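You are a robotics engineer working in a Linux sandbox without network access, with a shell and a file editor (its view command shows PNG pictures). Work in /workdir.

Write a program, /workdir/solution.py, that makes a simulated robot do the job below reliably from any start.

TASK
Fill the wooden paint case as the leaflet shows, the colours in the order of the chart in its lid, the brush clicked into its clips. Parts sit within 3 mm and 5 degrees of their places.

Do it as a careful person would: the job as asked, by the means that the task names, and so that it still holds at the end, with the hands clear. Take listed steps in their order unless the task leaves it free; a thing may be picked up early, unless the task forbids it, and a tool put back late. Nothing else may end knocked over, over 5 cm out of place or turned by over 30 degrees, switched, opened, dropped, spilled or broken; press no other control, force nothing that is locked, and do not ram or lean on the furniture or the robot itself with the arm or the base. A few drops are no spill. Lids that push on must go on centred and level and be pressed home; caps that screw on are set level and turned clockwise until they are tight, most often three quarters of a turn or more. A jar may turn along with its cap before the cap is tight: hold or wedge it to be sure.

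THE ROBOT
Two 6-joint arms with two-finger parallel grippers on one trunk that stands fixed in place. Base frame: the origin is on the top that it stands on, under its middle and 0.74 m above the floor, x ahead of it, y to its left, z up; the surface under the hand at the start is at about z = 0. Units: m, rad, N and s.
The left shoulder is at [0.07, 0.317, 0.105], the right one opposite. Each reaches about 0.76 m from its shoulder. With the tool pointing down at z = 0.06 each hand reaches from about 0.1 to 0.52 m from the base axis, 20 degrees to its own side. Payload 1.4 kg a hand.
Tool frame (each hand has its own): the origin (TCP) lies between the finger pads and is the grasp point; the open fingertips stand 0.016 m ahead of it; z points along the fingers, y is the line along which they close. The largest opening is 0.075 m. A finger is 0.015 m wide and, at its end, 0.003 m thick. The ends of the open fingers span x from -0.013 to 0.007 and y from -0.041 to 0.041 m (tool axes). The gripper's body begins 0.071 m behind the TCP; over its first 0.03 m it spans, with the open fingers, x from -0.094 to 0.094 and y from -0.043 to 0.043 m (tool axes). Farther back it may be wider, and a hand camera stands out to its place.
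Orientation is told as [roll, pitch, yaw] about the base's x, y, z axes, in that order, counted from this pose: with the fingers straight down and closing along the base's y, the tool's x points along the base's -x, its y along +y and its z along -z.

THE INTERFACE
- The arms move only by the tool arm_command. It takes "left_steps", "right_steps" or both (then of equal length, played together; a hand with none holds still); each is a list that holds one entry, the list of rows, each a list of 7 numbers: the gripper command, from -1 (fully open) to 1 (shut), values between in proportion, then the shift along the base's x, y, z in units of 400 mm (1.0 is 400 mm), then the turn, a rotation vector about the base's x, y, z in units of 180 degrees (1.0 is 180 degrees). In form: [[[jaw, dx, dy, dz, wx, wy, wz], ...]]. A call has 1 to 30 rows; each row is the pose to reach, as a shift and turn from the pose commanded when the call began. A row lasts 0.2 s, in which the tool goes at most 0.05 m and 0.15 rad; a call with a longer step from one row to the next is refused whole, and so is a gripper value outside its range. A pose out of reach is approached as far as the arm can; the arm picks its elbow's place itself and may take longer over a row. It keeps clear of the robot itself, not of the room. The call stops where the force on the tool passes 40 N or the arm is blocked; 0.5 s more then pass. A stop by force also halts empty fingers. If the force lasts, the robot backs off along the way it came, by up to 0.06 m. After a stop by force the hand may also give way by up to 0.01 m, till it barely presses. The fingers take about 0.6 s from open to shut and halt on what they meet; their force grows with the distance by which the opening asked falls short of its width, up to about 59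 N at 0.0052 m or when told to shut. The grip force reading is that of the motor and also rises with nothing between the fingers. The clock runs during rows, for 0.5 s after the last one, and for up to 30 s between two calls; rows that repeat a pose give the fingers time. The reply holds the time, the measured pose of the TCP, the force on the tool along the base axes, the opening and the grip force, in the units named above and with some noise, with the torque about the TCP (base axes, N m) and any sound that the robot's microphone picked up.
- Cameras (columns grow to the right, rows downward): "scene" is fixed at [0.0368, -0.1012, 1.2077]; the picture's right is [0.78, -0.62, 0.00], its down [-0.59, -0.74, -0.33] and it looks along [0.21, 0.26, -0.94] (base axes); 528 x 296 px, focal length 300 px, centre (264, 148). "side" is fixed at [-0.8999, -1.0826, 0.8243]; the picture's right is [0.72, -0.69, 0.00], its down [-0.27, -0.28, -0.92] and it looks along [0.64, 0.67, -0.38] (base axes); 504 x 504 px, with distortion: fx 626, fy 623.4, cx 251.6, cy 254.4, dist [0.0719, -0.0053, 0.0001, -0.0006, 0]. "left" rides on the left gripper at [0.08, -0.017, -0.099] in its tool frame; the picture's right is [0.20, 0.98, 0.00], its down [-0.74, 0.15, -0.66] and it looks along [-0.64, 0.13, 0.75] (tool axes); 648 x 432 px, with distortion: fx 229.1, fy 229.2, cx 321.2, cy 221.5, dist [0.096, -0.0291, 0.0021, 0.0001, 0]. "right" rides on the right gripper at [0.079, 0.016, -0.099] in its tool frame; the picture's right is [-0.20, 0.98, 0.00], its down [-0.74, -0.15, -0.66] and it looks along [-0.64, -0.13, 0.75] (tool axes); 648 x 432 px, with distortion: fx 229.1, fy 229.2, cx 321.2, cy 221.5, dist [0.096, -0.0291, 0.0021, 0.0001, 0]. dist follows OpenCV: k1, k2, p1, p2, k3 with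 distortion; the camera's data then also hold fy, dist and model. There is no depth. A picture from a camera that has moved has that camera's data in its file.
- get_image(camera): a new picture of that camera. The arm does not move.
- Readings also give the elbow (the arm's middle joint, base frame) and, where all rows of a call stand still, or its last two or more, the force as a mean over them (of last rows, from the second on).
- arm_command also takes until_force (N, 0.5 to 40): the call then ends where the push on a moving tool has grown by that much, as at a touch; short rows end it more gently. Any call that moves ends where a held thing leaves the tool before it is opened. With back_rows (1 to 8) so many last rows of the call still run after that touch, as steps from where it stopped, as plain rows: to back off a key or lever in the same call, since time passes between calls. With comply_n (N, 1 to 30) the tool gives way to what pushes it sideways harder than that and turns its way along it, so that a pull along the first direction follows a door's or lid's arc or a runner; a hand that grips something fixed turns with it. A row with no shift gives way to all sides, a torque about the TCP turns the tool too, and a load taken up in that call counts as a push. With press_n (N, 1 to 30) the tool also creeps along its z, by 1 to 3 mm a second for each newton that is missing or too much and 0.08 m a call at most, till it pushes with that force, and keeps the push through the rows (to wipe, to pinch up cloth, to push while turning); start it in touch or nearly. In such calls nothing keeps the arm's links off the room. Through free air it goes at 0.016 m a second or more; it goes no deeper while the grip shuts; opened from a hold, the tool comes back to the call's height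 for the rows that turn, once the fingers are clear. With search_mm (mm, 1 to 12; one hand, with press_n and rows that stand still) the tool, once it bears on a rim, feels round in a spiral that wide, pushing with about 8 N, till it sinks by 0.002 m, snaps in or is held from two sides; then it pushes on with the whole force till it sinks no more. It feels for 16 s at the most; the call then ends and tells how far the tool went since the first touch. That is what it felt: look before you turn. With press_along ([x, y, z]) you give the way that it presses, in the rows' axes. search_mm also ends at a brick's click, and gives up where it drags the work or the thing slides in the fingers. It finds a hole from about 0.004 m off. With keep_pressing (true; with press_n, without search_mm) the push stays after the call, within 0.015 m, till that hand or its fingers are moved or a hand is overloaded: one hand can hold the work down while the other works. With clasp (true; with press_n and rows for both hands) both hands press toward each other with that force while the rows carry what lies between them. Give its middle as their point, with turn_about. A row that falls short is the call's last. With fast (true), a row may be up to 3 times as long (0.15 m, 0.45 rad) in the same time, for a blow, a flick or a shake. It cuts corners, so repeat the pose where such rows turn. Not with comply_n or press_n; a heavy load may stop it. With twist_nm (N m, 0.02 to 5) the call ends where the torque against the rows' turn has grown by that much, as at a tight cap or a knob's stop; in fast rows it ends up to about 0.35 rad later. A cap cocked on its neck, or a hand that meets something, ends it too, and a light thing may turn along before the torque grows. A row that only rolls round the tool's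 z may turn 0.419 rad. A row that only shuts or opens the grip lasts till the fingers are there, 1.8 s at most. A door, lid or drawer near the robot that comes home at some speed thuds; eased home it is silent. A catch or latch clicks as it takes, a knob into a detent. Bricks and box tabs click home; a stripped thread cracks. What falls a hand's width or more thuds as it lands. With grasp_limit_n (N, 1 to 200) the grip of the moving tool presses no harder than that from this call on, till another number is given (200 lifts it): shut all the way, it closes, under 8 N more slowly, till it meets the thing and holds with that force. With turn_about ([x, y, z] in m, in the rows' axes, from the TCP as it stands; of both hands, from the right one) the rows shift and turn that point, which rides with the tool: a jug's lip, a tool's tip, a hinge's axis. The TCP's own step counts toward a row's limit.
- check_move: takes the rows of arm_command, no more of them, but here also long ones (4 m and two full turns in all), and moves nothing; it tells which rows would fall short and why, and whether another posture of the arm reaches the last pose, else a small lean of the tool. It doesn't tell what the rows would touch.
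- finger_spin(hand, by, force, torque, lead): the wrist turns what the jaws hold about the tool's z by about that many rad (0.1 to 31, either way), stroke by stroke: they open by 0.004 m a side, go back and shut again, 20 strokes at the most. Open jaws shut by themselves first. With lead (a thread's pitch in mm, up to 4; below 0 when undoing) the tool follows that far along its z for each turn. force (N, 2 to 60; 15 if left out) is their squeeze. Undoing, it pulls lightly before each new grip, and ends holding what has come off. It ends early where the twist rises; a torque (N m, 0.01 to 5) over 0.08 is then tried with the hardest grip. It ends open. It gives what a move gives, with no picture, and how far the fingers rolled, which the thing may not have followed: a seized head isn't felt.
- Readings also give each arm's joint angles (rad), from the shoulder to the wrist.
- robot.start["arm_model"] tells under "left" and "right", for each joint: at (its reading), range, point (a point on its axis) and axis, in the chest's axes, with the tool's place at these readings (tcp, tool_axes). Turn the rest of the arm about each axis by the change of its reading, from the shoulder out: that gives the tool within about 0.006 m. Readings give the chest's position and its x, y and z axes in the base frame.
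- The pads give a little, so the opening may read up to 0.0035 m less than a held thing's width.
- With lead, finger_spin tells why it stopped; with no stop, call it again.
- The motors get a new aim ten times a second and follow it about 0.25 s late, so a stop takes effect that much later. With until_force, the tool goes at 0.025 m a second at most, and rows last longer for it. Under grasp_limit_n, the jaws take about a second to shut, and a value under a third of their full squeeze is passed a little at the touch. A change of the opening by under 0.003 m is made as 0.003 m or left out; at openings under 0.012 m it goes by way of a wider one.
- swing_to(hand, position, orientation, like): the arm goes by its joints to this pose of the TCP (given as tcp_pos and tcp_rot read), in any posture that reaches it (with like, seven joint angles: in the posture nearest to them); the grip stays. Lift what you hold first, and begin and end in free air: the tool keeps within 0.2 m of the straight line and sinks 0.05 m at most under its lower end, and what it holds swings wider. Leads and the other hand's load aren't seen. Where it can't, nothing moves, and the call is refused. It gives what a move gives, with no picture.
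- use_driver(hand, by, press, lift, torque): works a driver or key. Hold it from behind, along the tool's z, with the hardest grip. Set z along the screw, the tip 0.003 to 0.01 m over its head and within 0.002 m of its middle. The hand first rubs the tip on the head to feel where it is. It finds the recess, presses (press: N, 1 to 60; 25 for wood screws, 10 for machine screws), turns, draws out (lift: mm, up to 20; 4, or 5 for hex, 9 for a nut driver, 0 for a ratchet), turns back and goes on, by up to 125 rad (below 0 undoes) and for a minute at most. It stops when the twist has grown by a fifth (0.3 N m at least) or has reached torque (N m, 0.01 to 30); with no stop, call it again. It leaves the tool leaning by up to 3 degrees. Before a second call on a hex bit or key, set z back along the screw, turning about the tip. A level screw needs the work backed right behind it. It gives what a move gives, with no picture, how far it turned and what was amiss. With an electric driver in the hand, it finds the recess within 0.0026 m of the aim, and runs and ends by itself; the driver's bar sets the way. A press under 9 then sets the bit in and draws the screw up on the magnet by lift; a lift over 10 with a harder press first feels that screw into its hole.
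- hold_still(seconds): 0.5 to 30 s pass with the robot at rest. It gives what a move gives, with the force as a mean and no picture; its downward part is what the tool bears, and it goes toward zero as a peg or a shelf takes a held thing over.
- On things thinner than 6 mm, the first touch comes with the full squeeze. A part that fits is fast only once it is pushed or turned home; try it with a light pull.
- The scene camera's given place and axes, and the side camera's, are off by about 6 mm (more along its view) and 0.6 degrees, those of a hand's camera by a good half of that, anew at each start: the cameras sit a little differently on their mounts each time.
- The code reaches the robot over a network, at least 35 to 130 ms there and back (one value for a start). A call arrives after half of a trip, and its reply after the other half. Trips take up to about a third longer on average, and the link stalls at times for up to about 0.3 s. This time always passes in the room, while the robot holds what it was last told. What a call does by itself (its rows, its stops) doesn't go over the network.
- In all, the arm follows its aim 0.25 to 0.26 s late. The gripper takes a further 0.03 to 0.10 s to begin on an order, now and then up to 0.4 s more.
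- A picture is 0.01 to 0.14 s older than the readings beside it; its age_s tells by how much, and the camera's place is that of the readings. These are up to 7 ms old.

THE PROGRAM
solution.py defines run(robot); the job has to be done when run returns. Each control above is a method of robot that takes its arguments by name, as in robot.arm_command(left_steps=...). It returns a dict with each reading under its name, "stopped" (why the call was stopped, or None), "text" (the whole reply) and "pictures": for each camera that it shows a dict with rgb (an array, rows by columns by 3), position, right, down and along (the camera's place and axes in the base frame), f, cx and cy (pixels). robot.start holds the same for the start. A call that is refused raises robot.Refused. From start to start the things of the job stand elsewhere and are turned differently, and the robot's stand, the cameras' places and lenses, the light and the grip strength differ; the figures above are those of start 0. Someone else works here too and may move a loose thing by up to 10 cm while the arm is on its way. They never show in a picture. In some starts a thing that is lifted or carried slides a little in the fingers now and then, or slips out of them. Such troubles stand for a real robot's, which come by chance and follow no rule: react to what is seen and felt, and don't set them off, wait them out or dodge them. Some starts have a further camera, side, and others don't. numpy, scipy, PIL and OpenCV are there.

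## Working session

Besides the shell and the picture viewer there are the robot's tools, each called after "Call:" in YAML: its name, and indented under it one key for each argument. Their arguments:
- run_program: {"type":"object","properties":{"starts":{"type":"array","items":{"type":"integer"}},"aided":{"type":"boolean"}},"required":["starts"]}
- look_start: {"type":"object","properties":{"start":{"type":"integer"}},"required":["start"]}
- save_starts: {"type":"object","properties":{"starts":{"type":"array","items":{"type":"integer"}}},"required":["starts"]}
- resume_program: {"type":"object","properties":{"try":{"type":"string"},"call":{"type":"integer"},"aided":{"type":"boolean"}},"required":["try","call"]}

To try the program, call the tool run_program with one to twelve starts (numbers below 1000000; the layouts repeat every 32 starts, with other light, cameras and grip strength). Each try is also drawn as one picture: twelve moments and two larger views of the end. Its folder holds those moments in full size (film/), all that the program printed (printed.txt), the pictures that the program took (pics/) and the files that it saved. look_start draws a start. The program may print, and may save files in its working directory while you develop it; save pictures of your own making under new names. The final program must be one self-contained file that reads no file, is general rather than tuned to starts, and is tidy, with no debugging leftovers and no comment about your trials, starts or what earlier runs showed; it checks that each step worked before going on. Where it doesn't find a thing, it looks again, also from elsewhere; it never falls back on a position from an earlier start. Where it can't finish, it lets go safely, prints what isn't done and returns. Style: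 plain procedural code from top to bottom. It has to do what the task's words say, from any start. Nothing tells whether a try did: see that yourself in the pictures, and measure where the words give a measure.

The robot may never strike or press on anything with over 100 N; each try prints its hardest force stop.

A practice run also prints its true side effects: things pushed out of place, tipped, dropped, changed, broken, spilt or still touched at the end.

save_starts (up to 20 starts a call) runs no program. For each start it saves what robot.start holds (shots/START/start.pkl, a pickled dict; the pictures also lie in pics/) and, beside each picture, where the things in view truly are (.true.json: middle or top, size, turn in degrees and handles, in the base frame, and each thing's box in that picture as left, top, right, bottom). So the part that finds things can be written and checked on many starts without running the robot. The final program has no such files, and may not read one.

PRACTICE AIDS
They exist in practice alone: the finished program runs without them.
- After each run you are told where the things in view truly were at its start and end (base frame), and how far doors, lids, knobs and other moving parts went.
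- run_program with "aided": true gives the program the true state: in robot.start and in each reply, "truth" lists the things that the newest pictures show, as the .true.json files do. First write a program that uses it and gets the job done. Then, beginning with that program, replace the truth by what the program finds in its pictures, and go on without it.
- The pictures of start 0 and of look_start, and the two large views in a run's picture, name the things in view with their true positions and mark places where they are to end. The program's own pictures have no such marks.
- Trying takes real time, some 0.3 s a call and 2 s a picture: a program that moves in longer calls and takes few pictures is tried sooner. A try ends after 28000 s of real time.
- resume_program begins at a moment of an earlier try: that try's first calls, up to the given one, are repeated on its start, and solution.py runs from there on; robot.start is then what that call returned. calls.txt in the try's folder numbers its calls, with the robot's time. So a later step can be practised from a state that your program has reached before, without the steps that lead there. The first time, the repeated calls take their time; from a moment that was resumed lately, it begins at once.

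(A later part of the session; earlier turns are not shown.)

```bash
cd /workdir && cat src/e_view.py src/f_fit.py
```

```text
# ---------------------------------------------------------------- pictures

def camera_pose(picture):
    u, _, vt = np.linalg.svd(np.array([picture['right'], picture['down'], picture['along']], float).T)
    T = shift(*picture['position'])
    T[:3, :3] = u @ vt
    return T


def true_mount(arm):
    return arm.mount @ motion(arm.cal[24:])


def as_view(picture, arm=None):
    view = Bag(arm=arm, rgb=np.ascontiguousarray(picture['rgb'], np.uint8), pose=camera_pose(picture), slip=np.zeros(6),
               focal=np.array([picture['f'], picture.get('fy', picture['f'])]),
               centre=np.array([picture['cx'], picture['cy']]), lens=np.array(picture.get('dist', np.zeros(5)), float))
    if arm:
        view.q = joints_for(arm.base, view.pose @ inv(arm.mount))
        view.torque, view.way, view.width = gravity(view.q), arm.way, arm.width
        view.pose = true_tool(arm, view.q) @ true_mount(arm)
    view.mask = open_area(view)
    sort_colours(view)
    return view


def hidden(eyes, points, blocks):
    """Whether a block stands between each eye and each point."""
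    covered = np.zeros((len(eyes), len(points)), bool)
    for pose, half, _ in blocks:
        a, b = apply(inv(pose), eyes)[:, None], apply(inv(pose), points)
        t = (np.array([-half, half])[:, None, None] - a) / (b - a + 1e-12)
        enter, leave = t.min(0).max(-1), t.max(0).min(-1)
        covered |= (enter < leave) & (enter < 1) & (leave > 0)
    return covered


def sight_quality(cameras, points, blocks=()):
    """How well each camera pose shows each point of the table, from 0 to 1."""
    P = apply(inv(cameras), points)
    x, y = np.abs(P[..., 0]) / np.maximum(P[..., 2], 1e-3), P[..., 1] / np.maximum(P[..., 2], 1e-3)
    inside = (P[..., 2] > .05) & (x < 1.1) & (y > -.75) & ((y < -.22) | (x > .75) & (y < .3))
    steep = (cameras[:, None, 2, 3] - points[:, 2]) / norm(P)
    quality = inside * np.clip((steep - .45) / .3, 0, 1) * np.minimum(1, (.36 / norm(P)) ** 3)
    return quality * ~hidden(cameras[:, :3, 3], points, blocks)


def tall_blocks(but=None):
    things = [world.things[name] for name in ('case', 'leaflet') if name != but]
    return [b for thing in things if thing.pose is not None for b in placed(thing.kind, thing.pose)]


def best_outlooks(arm, points, weights):
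    """Free postures from which the hand camera sees most of the points, with their scores."""
    q = RANDOM.uniform([-1.8, -.6, .6, .3, -.7, -1.95], [1.8, 1.2, 2.4, 1.48, .7, 1.95], (6000, 6))
    tools = true_tool(arm, q)
    keep = (tools[:, 2, 3] > .07) & (tools[:, 2, 3] < .3) & (tools[:, 0, 3] > .08)
    q, cameras = q[keep], tools[keep] @ true_mount(arm)
    wanted = weights > .01 * weights.max()
    points, weights = points[wanted], weights[wanted]
    order = np.argsort(-np.concatenate([sight_quality(part, points) @ weights for part in np.array_split(cameras, 8)]))[:700]
    order = order[room_for(arm)(q[order]) > .015][:200]
    scores = sight_quality(cameras[order], points, tall_blocks()) @ weights
    scores *= 1 - .05 * norm((q[order] - arm.aim) * JOINT_WEIGHTS)
    return [(scores[k], arm, q[order[k]]) for k in np.argsort(-scores)[:3]]


UNSEEN, TABLE, PALE, WOOD, PINK, GREEN, OTHER = range(7)


def tints(rgb):
    """Warmth, greenness and brightness on a log scale."""
    L = np.log(rgb + 8)
    return np.stack([L[..., 0] - L[..., 2], L[..., 1] - (L[..., 0] + L[..., 2]) / 2, L[..., 1]], -1)


def sort_colours(view):
    """Label the pixels by their colour, taken relative to the table: the bluest large area."""
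    rgb = np.float32(view.rgb)
    tint = tints(cv2.blur(rgb, (2, 2)) / 2 + cv2.blur(rgb, (2, 2), anchor=(0, 0)) / 2)
    plain = tint[(view.mask > 0) & (np.abs(tint[..., 1]) < .12) & (tint[..., 2] > 4.3)]
    earlier = [v.table for v in world.views if v.arm is view.arm]
    view.table = np.median(earlier, 0) if earlier else np.array([-.3, .02, 4.95])
    if len(plain) > 5000:
        table = np.median(plain[np.abs(plain[:, 0] - np.percentile(plain[:, 0], 12)) < .06], 0)
        if len(earlier) < 4 or abs(table[0] - view.table[0]) < .13:
            view.table = table
    warm, green, bright = np.moveaxis(tint - view.table, -1, 0)
    view.labels = np.uint8(np.select(
        [view.mask == 0, (np.abs(warm) < .12) & (np.abs(green) < .07) & (bright > -1.), green > .22 + np.maximum(warm, 0),
         (warm > .5) & (green < -.17), warm > .48, (warm > .12) & (np.abs(green) < .09) & (bright > -.25)],
        [UNSEEN, TABLE, GREEN, PINK, WOOD, PALE], OTHER))


def extend_table(view):
    """The wall stands at the table's edge, so the arms keep within the table as far as it has been seen."""
    table = cv2.morphologyEx(np.uint8(view.labels == TABLE), cv2.MORPH_OPEN, np.ones((5, 5), np.uint8))
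    _, parts, stats, _ = cv2.connectedComponentsWithStats(table)
    spots = np.argwhere(((stats[:, 4] > .25 * stats[1:, 4].max(initial=1))[parts] * table)[::2, ::2])[:, ::-1] * 2.
    if len(spots):
        points, steep = on_level(view, spots, 0)
        reach = points[steep > .45, :2] @ WALL_NORMALS
        world.table_reach = np.maximum(world.table_reach, reach.max(0, initial=0))


# ---------------------------------------------------------------- edges of the things (mm)
# A row holds a point, the edge's direction, the outward direction, and the contrast:
# 1 if the inner side is the brighter, -1 if the darker, 0 if that varies.

def line(a, b, outward, contrast, step=3):
    a, b = np.array(a, float), np.array(b, float)
    length = norm(b - a)
    points = a + np.linspace(1.5, length - 1.5, max(3, int(length / step)))[:, None] * (b - a) / length
    return np.c_[points * MM, np.tile(np.r_[(b - a) / length, outward, contrast], (len(points), 1))]


def rectangle(x, y, half_x, half_y, z, contrast, step=3):
    return np.vstack([edge for s in (-1, 1) for edge in (
        line([x - half_x, y + s * half_y, z], [x + half_x, y + s * half_y, z], [0, s, 0], contrast, step),
        line([x + s * half_x, y - half_y, z], [x + s * half_x, y + half_y, z], [s, 0, 0], contrast, step))])


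def circle(x, y, radius, z, contrast, count=32):
    a = np.arange(count) * 2 * np.pi / count
    c, s, zero = np.cos(a), np.sin(a), 0 * a
    return np.c_[np.c_[x + radius * c, y + radius * s, z + zero] * MM, -s, c, zero, c, s, zero, contrast + zero]


def moved_edges(T, edges):
    return np.c_[apply(T, edges[:, :3]), edges[:, 3:6] @ T[:3, :3].T, edges[:, 6:9] @ T[:3, :3].T, edges[:, 9]]


WELLS = [(30 * k - 90, y) for y in (38, -38) for k in range(7)]
SWATCHES = [(30 * k - 122, z) for z in (114.7, 51.2) for k in range(7)]
BRUSH_OUTLINE = [(-85, 1.55), (-35, 3.85), (41, 3.7), (64, 3.3), (70, 3.95), (77, 2.5), (85, .2)]
CHART_PLANE = LID @ shift(0, 20.6 * MM, 0) @ spin(0, 90.35 * DEG)
EDGES = {
    'case': np.vstack([rectangle(0, 0, 148, 76, 26, 0, 7), rectangle(0, 0, 142.3, 70.1, 26, -1, 7),
                       line([78, -70, 19.5], [78, 70, 19.5], [-1, 0, 0], 0, 6), rectangle(110, -50, 20.6, 7.6, 19.5, -1, 5),
                       circle(110, 46, 20.6, 19.5, -1, 20), circle(110, -2, 20.6, 19.5, -1, 20)]
                      + [moved_edges(CHART_PLANE, rectangle(x, z, 12.4, 19.7, 0, -1, 9)) for x, z in SWATCHES[:13]]),
    'insert': np.vstack([rectangle(0, 0, 109.4, 69.4, 10, 1, 6)]
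                        + [rectangle(x, y, 12.45, 18.4, 10, -1, 6) for x, y in WELLS]),
    'dipper': np.vstack([circle(0, 0, 20, 34, 1), circle(0, 0, 19, 34, -1)]),
    'eraser': np.vstack([rectangle(0, 0, 19.75, 6.65, 25.6, 0, 2)]),
    'brush': np.vstack([line([x, s * r, 0], [next_x, s * next_r, 0], [0, s, 0], 0)
                        for (x, r), (next_x, next_r) in zip(BRUSH_OUTLINE, BRUSH_OUTLINE[1:]) for s in (-1, 1)]
                       + [line([40.6, -3, 3.5], [40.6, 3, 3.5], [1, 0, 0], -1, 1), line([63, -3, 3.1], [63, 3, 3.1], [1, 0, 0], 1, 1),
                          line([-85.2, -2, 0], [-85.2, 2, 0], [-1, 0, 0], 0, 1)]),
}



def solid(corners):
    """Edges of a convex body; each row also holds the normals of the two faces that meet there."""
    hull = ConvexHull(corners)
    normals, edges = hull.equations[:, :3], []
    for i, j in [(i, j) for i, others in enumerate(hull.neighbors) for j in others if i < j and normals[i] @ normals[j] < .999]:
        edge = line(*hull.points[np.intersect1d(hull.simplices[i], hull.simplices[j])], normals[i] + normals[j], 0)
        edges.append(np.c_[edge, np.tile(np.r_[normals[i], normals[j]], (len(edge), 1))])
    return np.vstack(edges)


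def showing(edges, eye):
    """Which edges of a convex body an eye sees: its outline, and the sharp ones within."""
    first, second = (((eye[..., None, :] - edges[:, :3]) * edges[:, k:k + 3]).sum(-1) > 0 for k in (10, 13))
    return (first ^ second) | first & second & ((edges[:, 10:13] * edges[:, 13:]).sum(1) < .5)


SOLIDS = {'pan': solid(np.vstack([grid([-12, 12], [-18, 18], [2, 14.9]), grid([-10, 10], [-18, 18], [0])])),
          'eraser': solid(grid([-19.8, 19.8], [-6.8, 6.8], [.2, 25.8])),
          'dipper': solid(np.vstack([circle(0, 0, 20.1, z, 0, 20)[:, :3] / MM for z in (0, 34)]))}

# The share of a thing's edge points that a picture has to bear out.
SUPPORT = {'case': .55, 'insert': .55, 'pan': .42, 'dipper': .42, 'eraser': .7, 'brush': .6}


def edges_of(kind, seen, fallen=False):
    """A thing's edges when it has this pose in the camera's frame; outlines change with the side it is seen from."""
    eye = inv(seen)[:3, 3]
    if fallen:
        return SOLIDS[kind][showing(SOLIDS[kind], eye), :10]
    if kind == 'brush':
        return moved_edges(spin(0, np.arctan2(-eye[1], eye[2])), EDGES[kind])
    if kind != 'pan':
        return EDGES[kind]
    edges = []
    for k, (x, y) in enumerate([(12, 18), (18, 12)] * 2):
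        side = spin(2, k * np.pi / 2)
        _, out, up = eye @ side[:3, :3] / MM - [0, y, 15]
        z = 15 if out > 0 else 15.9
        edges.append(moved_edges(side, line([2 - x, y - 2, z], [x - 2, y - 2, z], [0, 1, 0], -1)))
        if out > -up:
            edges.append(moved_edges(side, line([-x, y, 14.8], [x, y, 14.8], [0, 1, 0], 1)))
    return np.vstack(edges)


def finger_edges(width):
    edges = []
    for s in (-1, 1):
        def at(x, y, z):
            return [x, s * (width / 2 / MM + y), z]
        knee = at(7.41, 7.07, -12.25)
        edges += [line(at(7.15, 2.41, 15.1), knee, [0, s, 0], -1, 2), line(knee, at(7.83, 17.36, -37.97), [0, s, 0], -1, 2),
                  line(at(-9.5, 0, 10.57), at(-27.5, 0, -13.84), [0, -s, 0], -1, 2),
                  line(at(7.23, -1.1, 14.22), at(7.23, 2.7, 14.22), [0, 0, 1], -1)]
    return np.vstack(edges)


# ---------------------------------------------------------------- fitting a thing's edges to a picture

def pixels(view, P):
    """Pixels of points that are given in the camera's frame."""
    z = np.maximum(P[..., 2], 1e-4)
    x, y = P[..., 0] / z, P[..., 1] / z
    r = np.minimum(x * x + y * y, 3.)
    k1, k2, p1, p2, _ = view.lens
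    gain = 1 + r * (k1 + k2 * r)
    return np.stack([x * gain + 2 * p1 * x * y + p2 * (r + 2 * x * x),
                     y * gain + 2 * p2 * x * y + p1 * (r + 2 * y * y)], -1) * view.focal + view.centre


def project(view, points):
    return pixels(view, apply(inv(view.pose), points))


def on_level(view, uv, z):
    """Where the rays of these pixels meet the height z, and how steeply."""
    rays = cv2.undistortPoints(((np.reshape(uv, (-1, 1, 2)) - view.centre) / view.focal), np.eye(3), view.lens)[:, 0]
    rays = np.c_[rays, np.ones(len(rays))] @ view.pose[:3, :3].T
    return view.pose[:3, 3] + rays * (z - view.pose[2, 3]) / np.minimum(rays[:, 2:], -1e-3), -rays[:, 2] / norm(rays)


def sample(image, uv, border=cv2.BORDER_REPLICATE):
    rows = np.clip(uv, -99, 9999).reshape(-1, uv.shape[-2], 2).astype(np.float32)
    values = cv2.remap(image, rows, None, cv2.INTER_LINEAR, borderMode=border)
    return np.float32(values).reshape(uv.shape[:-1] + image.shape[2:])


def open_area(view):
    """Mask of the picture without the hand itself."""
    mask = np.pad(np.ones(np.array(view.rgb.shape[:2]) - 8, np.uint8), 4)
    if view.arm:
        points = finger_points(view.width)[:, :3].reshape(2, -1, 8, 3)
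        parts = [finger[k:k + 2].reshape(-1, 3) for finger in points for k in range(len(finger) - 1)]
        for part in parts + [grid([-.096, .003], np.linspace(-.05, .05, 5), [-.057, -.085])]:
            hull = cv2.convexHull(np.int32(np.round(pixels(view, apply(inv(true_mount(view.arm)), part)))))
            cv2.fillConvexPoly(mask, hull, 0)
        mask = cv2.erode(mask, np.ones((5, 5), np.uint8))
    return mask


def in_sight(view, points, blocks=(), slack=.0012):
    shrunk = [(pose, half - slack - .15 * np.array([r, r, 0]), r) for pose, half, r in blocks]
    seen = sample(view.mask, project(view, points), cv2.BORDER_CONSTANT) > 0
    return seen & (apply(inv(view.pose), points)[:, 2] > .03) & ~hidden(view.pose[None, :3, 3], points, shrunk)[0]


def edge_profiles(view, T, edges, reach):
    """Edge strength across each edge point, and how the point moves across with the pose T (in the camera's frame)."""
    E = moved_edges(T, edges)
    uv = pixels(view, E[:, :3])
    along = pixels(view, E[:, :3] + E[:, 3:6] * 1e-4) - uv
    along /= norm(along)[:, None] + 1e-12
    across = along[:, ::-1] * [1, -1]
    across *= np.where(((pixels(view, E[:, :3] + E[:, 6:9] * 1e-4) - uv) * across).sum(1) < 0, -1, 1)[:, None]
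    slope = ((pixels(view, apply(T @ motion(np.eye(6) * 1e-5), edges[:, :3])) - uv) * across).sum(2).T / 1e-5
    offsets = np.arange(-reach - 1, reach + 1.1, .5)
    strip = sum(sample(view.rgb, (uv + k * along)[:, None] + offsets[:, None] * across[:, None]) for k in (-1, 0, 1)) / 3
    step = strip[:, :-4] - strip[:, 4:]
    strength = np.where(edges[:, 9:] == 0, norm(step) / 1.7, step.mean(2) * edges[:, 9:])
    return offsets[2:-2], strength, slope


def fit_edges(view, T, edges, spread):
    """Fit a pose in the camera's frame that is known to within spread (a 6 x 6 root of its covariance).

    Returns the pose, the share of the edge points that were found, and the picture's evidence:
    rows and residuals that weigh a small change of the pose.
    """
    guess = T
    slope = edge_profiles(view, T, edges, 1)[2]
    reach = int(np.clip(2.5 * np.percentile(norm(slope @ spread), 90), 3, 40))
    offsets, strength, slope = edge_profiles(view, T, edges, reach)
    best, scale = np.zeros(6), 1.
    for _ in range(1 + int(np.log2(reach / 2))):
        width = 1 + 2 * int(reach * scale / 6)
        smooth = cv2.dilate(np.sqrt(np.clip(strength, 3, 40)).astype(np.float32), np.ones((1, width), np.uint8))
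        tries = np.vstack([best, best + scale * RANDOM.normal(size=(1200, 6))])
        index = np.clip(np.round((tries @ (slope @ spread).T + reach) * 2).astype(int), 0, len(offsets) - 1)
        best = tries[(smooth[np.arange(len(edges)), index].mean(1) - .03 * (tries ** 2).sum(1)).argmax()]
        scale /= 2
    T = T @ motion(spread @ best)
    to_prior = np.linalg.inv(spread)
    for reach in (3, 2.5, 2, 1.5, 1.5):
        offsets, strength, slope = edge_profiles(view, T, edges, reach + .5)
        peaks = (strength[:, 1:-1] >= strength[:, :-2]) & (strength[:, 1:-1] > strength[:, 2:])
        k = (peaks * np.minimum(strength[:, 1:-1], 40) * np.exp(-(offsets[1:-1] / reach) ** 2)).argmax(1)
        a, b, c = (strength[np.arange(len(k)), k + j] for j in range(3))
        miss = offsets[k + 1] + .25 * np.clip((a - c) / np.minimum(a - 2 * b + c, -1e-6), -1, 1)
        found = peaks[np.arange(len(k)), k] & (b > 4)
        weight = found * np.minimum(b / 15, 1) / (1 + (miss / (.45 * reach)) ** 2) ** 2
        weight *= min(1, 6 / np.sqrt(len(edges))) / .4 ** 2
        rows = np.c_[slope, edges[:, 9]]
        info = rows.T @ (rows * weight[:, None]) + np.diag([0] * 6 + [1 / .3 ** 2])
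        pull = rows.T @ (weight * miss)
        info, pull = info[:6, :6] - np.outer(info[6, :6], info[6, :6]) / info[6, 6], pull[:6] - info[6, :6] * pull[6] / info[6, 6]
        change = np.linalg.solve(info + to_prior.T @ to_prior, pull - to_prior.T @ to_prior @ twist(inv(guess) @ T))
        T = T @ motion(change)
    root = np.linalg.cholesky(info + np.eye(6)).T
    return Bag(pose=T, support=(found & (np.abs(miss) < 1.2)).mean(), root=root,
               residual=np.linalg.solve(root.T, pull - info @ change))


def adjoint(T):
    """Carries a small motion of the frame T over to the frame that T is given in."""
    A = np.zeros(T.shape[:-2] + (6, 6))
    A[..., :3, :3] = A[..., 3:, 3:] = T[..., :3, :3]
    A[..., :3, 3:] = np.cross(T[..., :3, 3, None], T[..., :3, :3], axis=-2)
    return A


def spread_of(sideways, upward, tilt, turn):
    return np.diag([sideways * MM, sideways * MM, upward * MM, tilt * DEG, tilt * DEG, turn * DEG])


# ---------------------------------------------------------------- calibration

def calibrate(rounds=3):
    """Adjust the arms' calibration, the cameras' poses and the things' poses to all sightings together."""
    views, sightings = world.views, world.sightings
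    bodies = list({id(s.body): s.body for s in sightings if s.body}.values())
    place = {id(x): 60 + 6 * k for k, x in enumerate(views + bodies)}
    for _ in range(rounds):
        spread = np.concatenate([CALIBRATION_SPREAD] * 2 + [VIEW_SPREAD] * len(views) + [BODY_SPREAD] * len(bodies))
        state = np.concatenate([a.cal for a in world.arms] + [v.slip for v in views] + [b.error for b in bodies])
        info, pull = np.diag(spread ** -2.), -state / spread ** 2
        slopes = pose_views()
        for s in sightings:
            view, arm = s.view, s.view.arm
            first = 30 * world.arms.index(arm)
            columns = np.arange(first, first + 30)
            if s.body:
                seen = inv(view.pose) @ s.body.pose
                slope = np.hstack([-adjoint(inv(seen)) @ slopes[id(view)], np.eye(6)])
                columns = np.r_[columns, place[id(view)] + np.arange(6), place[id(s.body)] + np.arange(6)]
            else:
                seen = inv(true_mount(arm))
                slope = np.c_[np.zeros((6, 24)), -adjoint(inv(seen))]
            s.miss = s.residual - s.root @ twist(inv(s.pose) @ seen)
            slope = s.root @ slope / (1 + s.miss @ s.miss / world.leniency) ** .75
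            info[np.ix_(columns, columns)] += slope.T @ slope
            pull[columns] += slope.T @ s.miss / (1 + s.miss @ s.miss / world.leniency) ** .75
        change = np.linalg.solve(info * spread * spread[:, None], pull * spread) * spread
        for k, arm in enumerate(world.arms):
            arm.cal = arm.cal + change[30 * k:30 * k + 30]
        for view in views:
            view.slip = view.slip + change[place[id(view)]:][:6]
        for body in bodies:
            step = change[place[id(body)]:][:6]
            body.pose, body.error = body.pose @ motion(step), body.error + step * (BODY_SPREAD < .01)
        world.leniency = max(12, world.leniency / 3)
    pose_views()


VIEW_SPREAD = np.array([.0004] * 3 + [.0015] * 3)
BODY_SPREAD = np.array([1, 1, .0001, .001, .001, 10])


def pose_views():
    """Bring the views' poses up to date; returns how each changes with its arm's calibration and its own slip."""
    slopes = {}
    for arm in world.arms:
        views = [v for v in world.views if v.arm is arm]
        if views:
            q, torque, way, slip = (np.array([getattr(v, key) for v in views]) for key in ('q', 'torque', 'way', 'slip'))
            poses = np.array([links(arm.base @ motion(cal[18:24]), q + joint_errors(cal, torque, way))[-1]
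                              @ motion(slip) @ arm.mount @ motion(cal[24:])
                              for cal in arm.cal + np.vstack([np.zeros(30), np.eye(30) * 1e-6])])
            change = twist(inv(poses[0]) @ poses[1:]) / 1e-6
            for k, view in enumerate(views):
                view.pose = poses[0, k]
                slopes[id(view)] = np.c_[change[:, k].T, adjoint(inv(true_mount(arm)))]
    return slopes


def paint_patches(view):
    """Plain patches of the size of a pan's paint: their rough poses and colours."""
    smooth = cv2.GaussianBlur(np.sqrt(np.float32(view.rgb) + 10) * 2, (0, 0), .8)
    ripple = np.sqrt((cv2.Sobel(smooth, cv2.CV_32F, 1, 0) ** 2 + cv2.Sobel(smooth, cv2.CV_32F, 0, 1) ** 2).sum(2))
    patches = []
    for limit in (3, 5, 8, 13):
        count, labels, stats, _ = cv2.connectedComponentsWithStats(np.uint8(ripple < limit), connectivity=4)
        for k in np.flatnonzero((stats[:, 4] > 20) & (stats[:, 4] < 9000)):
            x, y, w, h, _ = stats[k]
            inside = labels[y:y + h, x:x + w] == k
            grown = cv2.dilate(np.pad(np.uint8(inside), 2), np.ones((3, 3), np.uint8))
            outline = max(cv2.findContours(grown, cv2.RETR_EXTERNAL, cv2.CHAIN_APPROX_NONE)[0], key=len)[:, 0] + [x - 2, y - 2]
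            points, steep = on_level(view, outline, .016)
            points = np.float32(points[:, :2] / MM)
            centre, (a, b), angle = cv2.minAreaRect(points)
            short, long = sorted((a, b))
            pose = flat(centre[0] * MM, centre[1] * MM, (angle + 90 * (a > b)) * DEG)
            if (steep.min() > .4 and 12 < short < 28 and max(23, 1.2 * short) < long < 42
                    and cv2.contourArea(points) > .78 * a * b and view.mask[y:y + h, x:x + w][inside].all()
                    and all(norm((pose - p.pose)[:2, 3]) > .012 for p in patches)):
                patches.append(Bag(pose=pose, colour=np.median(view.rgb[y:y + h, x:x + w][inside], 0)))
    return patches
```

```bash
cd /workdir && cat src/j_handle.py src/z_run.py
```

```text
# ---------------------------------------------------------------- handling the parts

def tool_now(arm):
    return true_tool(arm, arm.q)


def steer(arm, tools, pushes=None, pace=.012):
    """Move through true tool poses, allowing for sag and friction; at each, push with the given force."""
    aims, q, drag = [arm.aim], arm.q, arm.drag
    for tool, push in zip(tools, np.zeros((len(tools), 3)) if pushes is None else pushes):
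        goal = readings_for(arm, tool)
        q, drag = goal, np.clip(drag + 4 * (goal - q), -FRICTION, FRICTION)
        aims.append(np.clip(goal + arm.sag + drag + give(goal, push), LOWER - .01, UPPER + .01))
    return play(arm, [q for a, b in zip(aims, aims[1:]) for q in eased(arm, a, b, pace)] + aims[-1:])


def reach(arm, tool, tolerance=1.2 * MM):
    """Bring the tool to a pose in free air."""
    for _ in range(5):
        steer(arm, [tool])
        note_sag(arm, .6)
        if norm((tool - tool_now(arm))[:3, 3] * [1, 1, .7]) < tolerance:
            break


def relax(arm):
    """Stop pushing."""
    steer(arm, [tool_now(arm)], [[0, 0, -.3]])


def draw_back(arm):
    """Raise the tool: straight up if that is within reach and has room, or else at a slant."""
    size = np.linspace(0, 1.5, 150)
    jolt = RANDOM.normal(size=(len(size), 6)) * size[:, None] * [.012, .012, 0, .04, .1, .03]
    ends = shift(jolt[:, 0], jolt[:, 1], HOVER) @ tool_now(arm) @ motion(jolt * [0, 0, 0, 1, 1, 1])
    start = np.clip(arm.q, LOWER, UPPER)
    steps = start + np.multiply.outer([.2, .4, .7, 1], readings_for(arm, ends) - start)
    room = room_for(arm, floor=0.)(steps.reshape(-1, 6)).reshape(4, -1)
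    steer(arm, [ends[(np.minimum(room, .005).sum(0) - .005 * size).argmax()]])


def set_jaws(arm, opening, **options):
    play(arm, [arm.aim] * 3, opening, **options)


def locate(view, thing, spread=spread_of(2, 1.5, .5, 2)):
    """Bring a thing's pose up to date; tells whether the picture bears it out."""
    fit = thing.pose is not None and measure(view, thing, thing.pose, spread)
    if fit and fit.support > SUPPORT[thing.kind]:
        set_pose(thing, fit.place)
        return True
    return False


# How far a part may be from where it was gripped, in the tool's axes: as it is, and after it has slid.
IN_GRIP = np.diag(np.r_[np.array([1.2, .4, 1.2]) * MM, np.array([.6, 2, .6]) * DEG])
SLID = np.diag(np.r_[np.array([4, .6, 4]) * MM, np.array([1.5, 10, 1.5]) * DEG])


def look_at_load(arm):
    """Take a picture and measure how the part sits in the fingers."""
    thing, view = arm.held, look(arm)
    if arm.width < .003:
        raise Trouble(f'the {thing.name} has slipped out')
    tool = view.pose @ inv(true_mount(arm))
    tight, loose = (measure(view, thing, tool @ thing.gripped, adjoint(inv(thing.gripped)) @ s) for s in (IN_GRIP, SLID))
    if tight and loose.support > max(SUPPORT[thing.kind], tight.support + .12):
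        thing.in_hand = thing.gripped = true_mount(arm) @ loose.pose
    elif tight and tight.support > SUPPORT[thing.kind]:
        thing.in_hand = true_mount(arm) @ tight.pose
    thing.pose = tool @ thing.in_hand
    return view


def take_hold(thing, pick):
    """Go to the part, making sure of its place on the way, and shut the fingers on it."""
    arm, width = pick.arm, pick.grip['width']

    def tool(distance):
        return along(pick.way, distance) @ settled(thing.pose) @ pick.hold

    travel(arm, readings_for(arm, tool(HOVER)), width + PICK_GAP)
    planned, view = thing.pose, look(arm)
    learn_from(view)
    if not locate(view, thing, spread_of(3, 2, .5, 4)):
        lose(world.things['case'] if thing.done else thing)
        identify([view])
        raise Trouble(f'the {thing.name} is not where it was')
    if norm(twist(inv(planned) @ thing.pose) * [1, 1, .7, .05, .05, .05 * (thing.kind != 'dipper')]) > .012:
        raise Trouble(f'the {thing.name} has been moved')
    reach(arm, tool(.016), 2 * MM)
    if not locate(look(arm), thing):
        raise Trouble(f'the {thing.name} is out of sight')
    reach(arm, tool(0))
    set_jaws(arm, 0, grasp_limit_n=SQUEEZE[thing.kind])
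    if not .5 * width - .001 < arm.width < width + .004:
        raise Trouble(f'the {thing.name} is not between the fingers')


def pick_up(thing, pick):
    arm = pick.arm
    thing.holds_tried, thing.ways_tried = thing.holds_tried + [pick.grip['pose']], []
    take_hold(thing, pick)
    error = twist(inv(tool_now(arm)) @ settled(thing.pose) @ pick.hold)
    thing.in_hand = thing.gripped = motion(error * [1, 0, 1, 0, 1, 0]) @ inv(pick.hold)
    arm.held, thing.held, thing.body = thing, True, None
    steer(arm, [along(pick.way, HOVER) @ tool_now(arm)], pace=.02)
    look_at_load(arm)


def held_costs(arm, paths):
    grip = np.array([(inv(arm.held.in_hand), arm.width + .001, 0)], GRIP)
    return put_costs(arm, paths, grip, obstacles(arm, [arm.held.name]), SLACK)[:, 0]


def let_go(arm, thing):
    """Open as far as there is room, and draw back."""
    relax(arm)
    widths = arm.width + np.array([.0045, .007, .01, .014])
    room = clearance(arm, np.tile(np.clip(arm.q, LOWER, UPPER), (len(widths), 1)), widths, obstacles(arm, [thing.name]))
    set_jaws(arm, widths[max(0, (room > min(.0015, room[0] - 1e-4)).sum() - 1) * (room[0] > .0005)])
    arm.held, thing.held = None, False
    draw_back(arm)


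def set_down(arm, spots):
    """Stand the part on the table, where it can be gripped anew; or, if this grip can't, tip it toward upright."""
    thing, (paths, onward) = arm.held, spots
    rests, extra = np.eye(4)[None], [0]
    if thing.kind in SMALL:
        turned, left = tipped(thing.kind, thing.in_hand)
        rests, extra = np.vstack([rests, grounded(thing.kind, turned)]), np.r_[0, left + 6]
    paths = paths[:, None, None] @ TURNS[thing.kind][:, None, None] @ rests[:, None]
    cost = np.broadcast_to(onward[:, None, None] / (1 + 3 * thing.fallen) + extra, paths.shape[:3]).ravel()
    paths = paths.reshape(-1, len(LIFTS), 4, 4)
    cost = cost + held_costs(arm, paths) + RANDOM.uniform(0, .5 * len(thing.holds_tried), len(cost))
    if not np.isfinite(cost).any():
        raise Trouble(f'there is nowhere to set the {thing.name} down')
    path = paths[cost.argmin()]
    travel(arm, readings_for(arm, path[-1] @ inv(thing.in_hand)))
    learn_from(look_at_load(arm))
    reach(arm, path[1] @ inv(thing.in_hand), 2 * MM)
    steer(arm, [path[0] @ inv(thing.in_hand)] * 2, [[0, 0, 0], [0, 0, -1]], .005)
    thing.pose = level(tool_now(arm) @ thing.in_hand, .004 * (thing.kind == 'brush'))
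    thing.fallen = thing.kind in SMALL and tilt_of(path[0]) > 10 * DEG
    let_go(arm, thing)
    view = look(arm)
    if thing.fallen or not locate(view, thing, spread_of(3, 2, .5, 5)):
        lose(thing)
        identify([view])


def off_seat(thing, pose):
    """How far a part at this pose is from its place: sideways, upward and in tilt."""
    place = SEATS[thing.name]
    T = inv(world.things[place.parent].pose @ place.home) @ pose
    return norm(T[:2, 3]), T[2, 3], np.arcsin(min(1, norm(T[2, :1 if thing.kind == 'brush' else 2])))


def slide_in(arm, tools, lead):
    """Dip the leading end in, slide up to the wall and level out, with a light push and a little shaking.

    If the part comes to rest on the rim, it is tried again a little to either side.
    """
    def push(path, steps):
        steer(arm, [path[step[0]] for step in steps], apply(spin(2, lead), np.array(steps)[:, 1:] * [1, 1, -1]), .006)

    across, highest = spin(2, lead)[:3, 1], -np.inf
    across *= np.sign(across @ tools[HOME, :3, 0]) * (1 if arm.held.kind == 'pan' else .6)
    for offset in np.array([.5, 1.8, -.9, 3, -2.1, 0, 4.2, -3.3]) * MM:
        path = along(across, offset) @ tools
        push(path, [(READY, 0, 0, 0), (READY, 0, 0, 0), (DIPPED, 0, 0, 0), (DIPPED, 0, 0, 1), (DIPPED, 0, 1.1, 1.3),
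                    (DIPPED, 0, -1.1, 1.3), (DIPPED, 0, 0, 1.3)])
        height = tool_now(arm)[2, 3] - path[DIPPED, 2, 3]
        highest = max(highest, height)
        if height < max(2.1 * MM, highest - 3 * MM):
            push(path, [(AGAINST, .8, .6, 1.5), (AGAINST, 1.2, -.6, 1.5), (AGAINST, 1.2, 0, 2), (HOME, .5, 0, 2), (HOME, 0, .8, 2.5),
                        (HOME, -.8, 0, 2.5), (HOME, 0, -.8, 2.5), (HOME, .4, 0, 2.5), (HOME, 0, 0, 1.2)])
            return


def click_in(arm, tools):
    """Lay the brush into the clips and press it, harder and harder, until it is heard to snap in."""
    axis, across = (tools[HOME] @ arm.held.in_hand)[:3, :2].T
    world.heard = ''
    for offset in (0, 1.6 * MM, -1.6 * MM):
        home = along(axis, offset) @ tools[HOME]
        steer(arm, [shift(0, 0, 3 * MM) @ home] + [home] * 4,
              np.outer([0, 0, .8, -.8, 0], across) - np.outer([0, 1.5, 2, 2, 2], [0, 0, 1]), .006)
        for force in (12, 19, 26, 32):
            if 'snap' not in world.heard:
                steer(arm, [home], [[0, 0, -force]], .008)
        steer(arm, [home], [[0, 0, -1]])
        if 'snap' in world.heard:
            return True
    return False


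def find_parent(view, parent):
    """Make sure of the place of what a part goes into; if it is not there, the case has to be looked for."""
    if not locate(view, parent) and not locate(view, parent, spread_of(6, 5, 1, 3)):
        lose(world.things['case'])
        identify([view])
        raise Trouble(f'the {parent.name} is not where it was')


def put_in(arm):
    """Put the part into its seat, and let go only when it is seen to be in; False if this grip doesn't get it there."""
    thing = arm.held
    place = SEATS[thing.name]
    parent = world.things[place.parent]
    while len(thing.ways_tried) < 3:
        cost = held_costs(arm, seat_paths(thing)) + sum(2 * (place.leads == lead) for lead in thing.ways_tried)
        if not np.isfinite(cost).any():
            return False
        k = cost.argmin()
        thing.ways_tried.append(place.leads[k])
        travel(arm, readings_for(arm, seat_paths(thing)[k, ABOVE] @ inv(thing.in_hand)))
        view = look_at_load(arm)
        learn_from(view)
        find_parent(view, parent)
        if np.isinf(held_costs(arm, seat_paths(thing)[k, None])[0]):
            continue
        for _ in range(4):
            reach(arm, seat_paths(thing)[k, READY] @ inv(thing.in_hand), .9 * MM)
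            locate(look_at_load(arm), parent, spread_of(1, 1, .3, .5))
            if norm((seat_paths(thing)[k, READY] - thing.pose)[:2, 3]) < 1.2 * MM:
                break
        tools = seat_paths(thing)[k] @ inv(thing.in_hand)
        if thing.kind == 'brush':
            seated = click_in(arm, tools)
        else:
            slide_in(arm, tools, heading(parent.pose) + place.leads[k])
            locate(look_at_load(arm), parent, spread_of(1.5, 1.5, .4, .6))
            sideways, upward, _ = off_seat(thing, thing.pose)
            seated = sideways < 7 * MM and upward < 4.3 * MM
        if seated:
            let_go(arm, thing)
            thing.pose, thing.done, thing.fallen = parent.pose @ place.home, True, False
            check_seat(look(arm), thing)
            return True
        relax(arm)
        draw_back(arm)
    return False


def check_seat(view, thing):
    """Tell from a picture whether a part sits in its place; if the picture leaves that open, nothing changes."""
    place = SEATS[thing.name]
    parent = world.things[place.parent]
    if thing.kind == 'brush' or not locate(view, parent):
        return
    home, upright = parent.pose @ place.home, Bag(name=thing.name, kind=thing.kind, fallen=False)
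    tight, loose = (measure(view, upright, home, s) for s in (spread_of(.7, .7, 1, 1), spread_of(3, 3, 7, 5)))
    if tight and tight.share > .4:
        fit = loose if loose.support > max(.75, tight.support + .08) else tight
        sideways, upward, tilt = off_seat(thing, fit.place)
        if fit.support > .68:
            thing.done = sideways < 2.5 * MM and upward < 2 * MM and tilt < 5 * DEG
            thing.pose, thing.fallen = home if thing.done else fit.place, False
        elif fit.support < .7 * SUPPORT[thing.kind]:
            lose(thing)


def put_aside(thing):
    pick = thing.kind in GRIPS and plan_pick(thing, direct=False)
    if not pick:
        raise Trouble(f'the {thing.name} cannot be gripped')
    pick_up(thing, pick)
    set_down(pick.arm, pick.spots)


def in_the_way(goal):
    """The things that the case would run into on its way to this pose."""
    case = world.things['case']
    blocks = [b for share in (.3, .6, 1) for b in placed('case', along((goal - case.pose)[:3, 3], share) @ case.pose)]

    def gap(thing, blocks):
        return distances(np.pad(apply(thing.pose, surface_points(thing.kind)), ((0, 0), (0, 1))), blocks)

    return [thing for thing in world.things.values() if thing.pose is not None and thing is not case and not thing.done
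            and gap(thing, blocks) < min(.006, gap(thing, placed('case', case.pose)) - .001)]


def hardship(thing):
    """How hard it is to get at the part and at its seat. A part that is not found is taken to be under the lid."""
    case = world.things['case']
    if thing.pose is None:
        return 60 + 500 * world.case_shift @ case.pose[:3, 1]
    pick = best_pick(thing, fallen_grips(thing) if thing.fallen else GRIPS[thing.kind], lambda arm, useful: 0)
    rough = not pick and thing.kind in SMALL and not thing.fallen and best_pick(thing, rough_grips(thing.kind), lambda arm, useful: 5)
    seat_cost = min((seat_costs(arm, thing) + GRIPS[thing.kind]['cost']).min() for arm in world.arms)
    return ((pick or rough).cost if pick or rough else 60) + min(seat_cost, 30)


def case_astray():
    return norm(world.case_shift) > CASE_PLAY + .005


def better_case_pose(thing):
    """Where the case should stand to make this part easier; None if moving it would not help."""
    case = world.things['case']
    now, best, least = case.pose, None, hardship(thing) - 3 + 25 * case_astray()
    for distance, way in grid([CASE_PLAY, 2 * CASE_PLAY], heading(now) + np.arange(0, 360, 30) * DEG):
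        goal = shift(*distance * np.array([np.cos(way), np.sin(way), 0]) - world.case_shift) @ now
        blocking = in_the_way(goal)
        corners = apply(goal, surface_points('case'))
        on_table = (corners[:, :2] @ WALL_NORMALS < world.table_reach).all()
        if on_table and distances(np.pad(corners, ((0, 0), (0, 1))), BLOCKS['stand']) > .01 and all(
                other.kind in GRIPS and other is not thing for other in blocking):
            set_pose(case, goal)
            cost = hardship(thing) + len(blocking) + 25 * (distance > CASE_PLAY)
            set_pose(case, now)
            if cost < least:
                best, least = goal, cost
    return best


def slide_case(goal):
    """Clear the way, and slide the case over the table by a clip of the insert."""
    case, insert = world.things['case'], world.things['insert']
    for thing in in_the_way(goal):
        put_aside(thing)
    pick = best_pick(insert, GRIPS['insert'], lambda arm, useful: 0)
    if not pick or in_the_way(goal):
        raise Trouble('the case cannot be moved')
    arm, push = pick.arm, np.array([0, 0, -1.])
    take_hold(insert, pick)
    start, way, case.body = tool_now(arm), (goal - case.pose)[:3, 3] * [1, 1, 0], None
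    for share in np.minimum(1, np.arange(1, 36) * .006 / norm(way)):
        steer(arm, [along(way, share) @ start], [push], .006)
        miss = share * way - (tool_now(arm) - start)[:3, 3]
        push[:2] = np.clip(push[:2] + 120 * miss[:2], -12, 12)
        if share == 1 and norm(miss[:2]) < .003:
            break
    before = case.pose
    set_pose(case, level(tool_now(arm) @ inv(start) @ case.pose))
    world.case_shift = world.case_shift + (case.pose - before)[:3, 3] * [1, 1, 0]
    let_go(arm, insert)
    find_parent(look(arm), insert)


def lay_out():
    """The things of the job, in the leaflet's order."""
    names = ['case', 'leaflet', 'rest', 'insert', *CHART, 'first dipper', 'second dipper', 'eraser', 'brush']
    world.things = {name: Bag(name=name, kind='pan' if name in CHART else name.split()[-1], pose=None,
                              last=None, body=None, held=False, fallen=False, done=False, holds_tried=[])
                    for name in names}
    world.views, world.sightings, world.surveyed, world.case_shift = [], [], False, np.zeros(3)


def first_glance(robot):
    """The table reaches at least as far as the hands start out, and as far as the scene camera shows it."""
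    hands = np.array([robot.start[name + '_tcp_pos'][:2] for name in ('left', 'right')])
    world.table_reach = (hands @ WALL_NORMALS).max(0) + .1
    extend_table(as_view(robot.start['pictures']['scene']))


def find_fallen(thing, views):
    pose, score = search_fallen(thing, views)
    if score > .6:
        if thing.kind == 'eraser' and pose[2, 2] < -.5:
            pose = level(pose)
        thing.pose, thing.fallen = pose, tilt_of(pose) > 30 * DEG


def seek(thing):
    """Look for a thing that is lost: round its last place first, and then all over the table."""
    case = world.things['case']
    views, weights = [], within_reach(world.arms)
    if thing.last is not None:
        weights = .03 * weights + around(thing.last)
    elif case.pose is not None:
        weights = .1 * weights + sum(around(case.pose @ shift(x, .14, 0), .08) for x in (-.1, 0, .1))
    for count in range(1, 8):
        look_further(world.arms, views, weights)
        identify(views)
        if thing.pose is None and views and thing.name in SEATS and thing.last is not None:
            if world.things[SEATS[thing.name].parent].pose is not None and off_seat(thing, thing.last)[0] < .03:
                check_seat(views[-1], thing)
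            if thing.pose is None and thing.kind in SMALL and count in ((3, 5, 7) if thing.fallen else (7,)):
                find_fallen(thing, views)
        if thing.pose is not None:
            return
    thing.fallen = False


def recover():
    """After a trouble: find out what the hands still hold, put that down safely, and get the fingers clear."""
    for arm in world.arms:
        thing = arm.held
        if thing and arm.width < .003:
            thing.pose, thing.held, arm.held = tool_now(arm) @ thing.in_hand, False, None
            thing.fallen, thing.holds_tried = thing.kind in SMALL, []
            lose(thing)
    for arm in world.arms:
        if arm.astray:
            arm.astray = False
            swing(arm, np.clip(arm.q, LOWER, UPPER))
        if arm.parked:
            continue
        if not arm.held:
            set_jaws(arm, max(arm.opening, arm.width + .006))
        if tool_now(arm)[2, 3] < .06:
            draw_back(arm)


def attempt(step, *arguments):
    """Do a step; if it goes wrong, say so and get ready to go on."""
    for action in (lambda: step(*arguments), recover, recover):
        try:
            action()
            return
        except (Trouble, world.robot.Refused) as trouble:
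            print(trouble)


def carry_on(thing):
    """Bring a part one stage nearer to its seat."""
    case = world.things['case']
    if case.pose is None:
        seek(case)
    if case.pose is None:
        raise Trouble('the case cannot be found')
    for arm in world.arms:
        if arm.held and not (arm.held is thing and put_in(arm)):
            set_down(arm, free_spots(arm.held))
    if thing.pose is None:
        seek(thing)
    if thing.done:
        return
    pick = None if thing.pose is None else plan_pick(thing)
    if (not pick or pick.cost > 16 and not thing.fallen or case_astray()) and world.things['insert'].done:
        goal = better_case_pose(thing)
        if goal is not None:
            slide_case(goal)
            return
    if not pick:
        raise Trouble(f"the {thing.name} cannot be {'found' if thing.pose is None else 'gripped'}")
    pick_up(thing, pick)
    if pick.spots or not put_in(pick.arm):
        set_down(pick.arm, pick.spots or free_spots(thing))


def inspect():
    """Look at the case from above and check every part that has been put in."""
    views = []
    for _ in range(3):
        look_further(world.arms, views, around(world.things['case'].pose))
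    for thing in contents()[1:]:
        quality = sight_quality(np.array([view.pose for view in views]), thing.pose[None, :3, 3] + [0, 0, .016], tall_blocks())
        check_seat(views[quality.argmax()], thing)


def stand_clear(arm):
    if arm.held:
        set_down(arm, free_spots(arm.held))
    park(arm)


def run(robot):
    lay_out()
    first_glance(robot)
    wake_up(robot)
    survey()
    for _ in range(3):
        for name in SEATS:
            thing = world.things[name]
            for _ in range(8):
                if not thing.done and (name == 'insert' or world.things['insert'].done):
                    attempt(carry_on, thing)
        if world.things['insert'].done and world.things['case'].pose is not None:
            attempt(inspect)
        if len(contents()) == len(SEATS):
            break
    for arm in world.arms:
        attempt(stand_clear, arm)
    left = [name for name in SEATS if not world.things[name].done]
    print('not done: ' + ', '.join(left) if left else 'The case is filled.')
```

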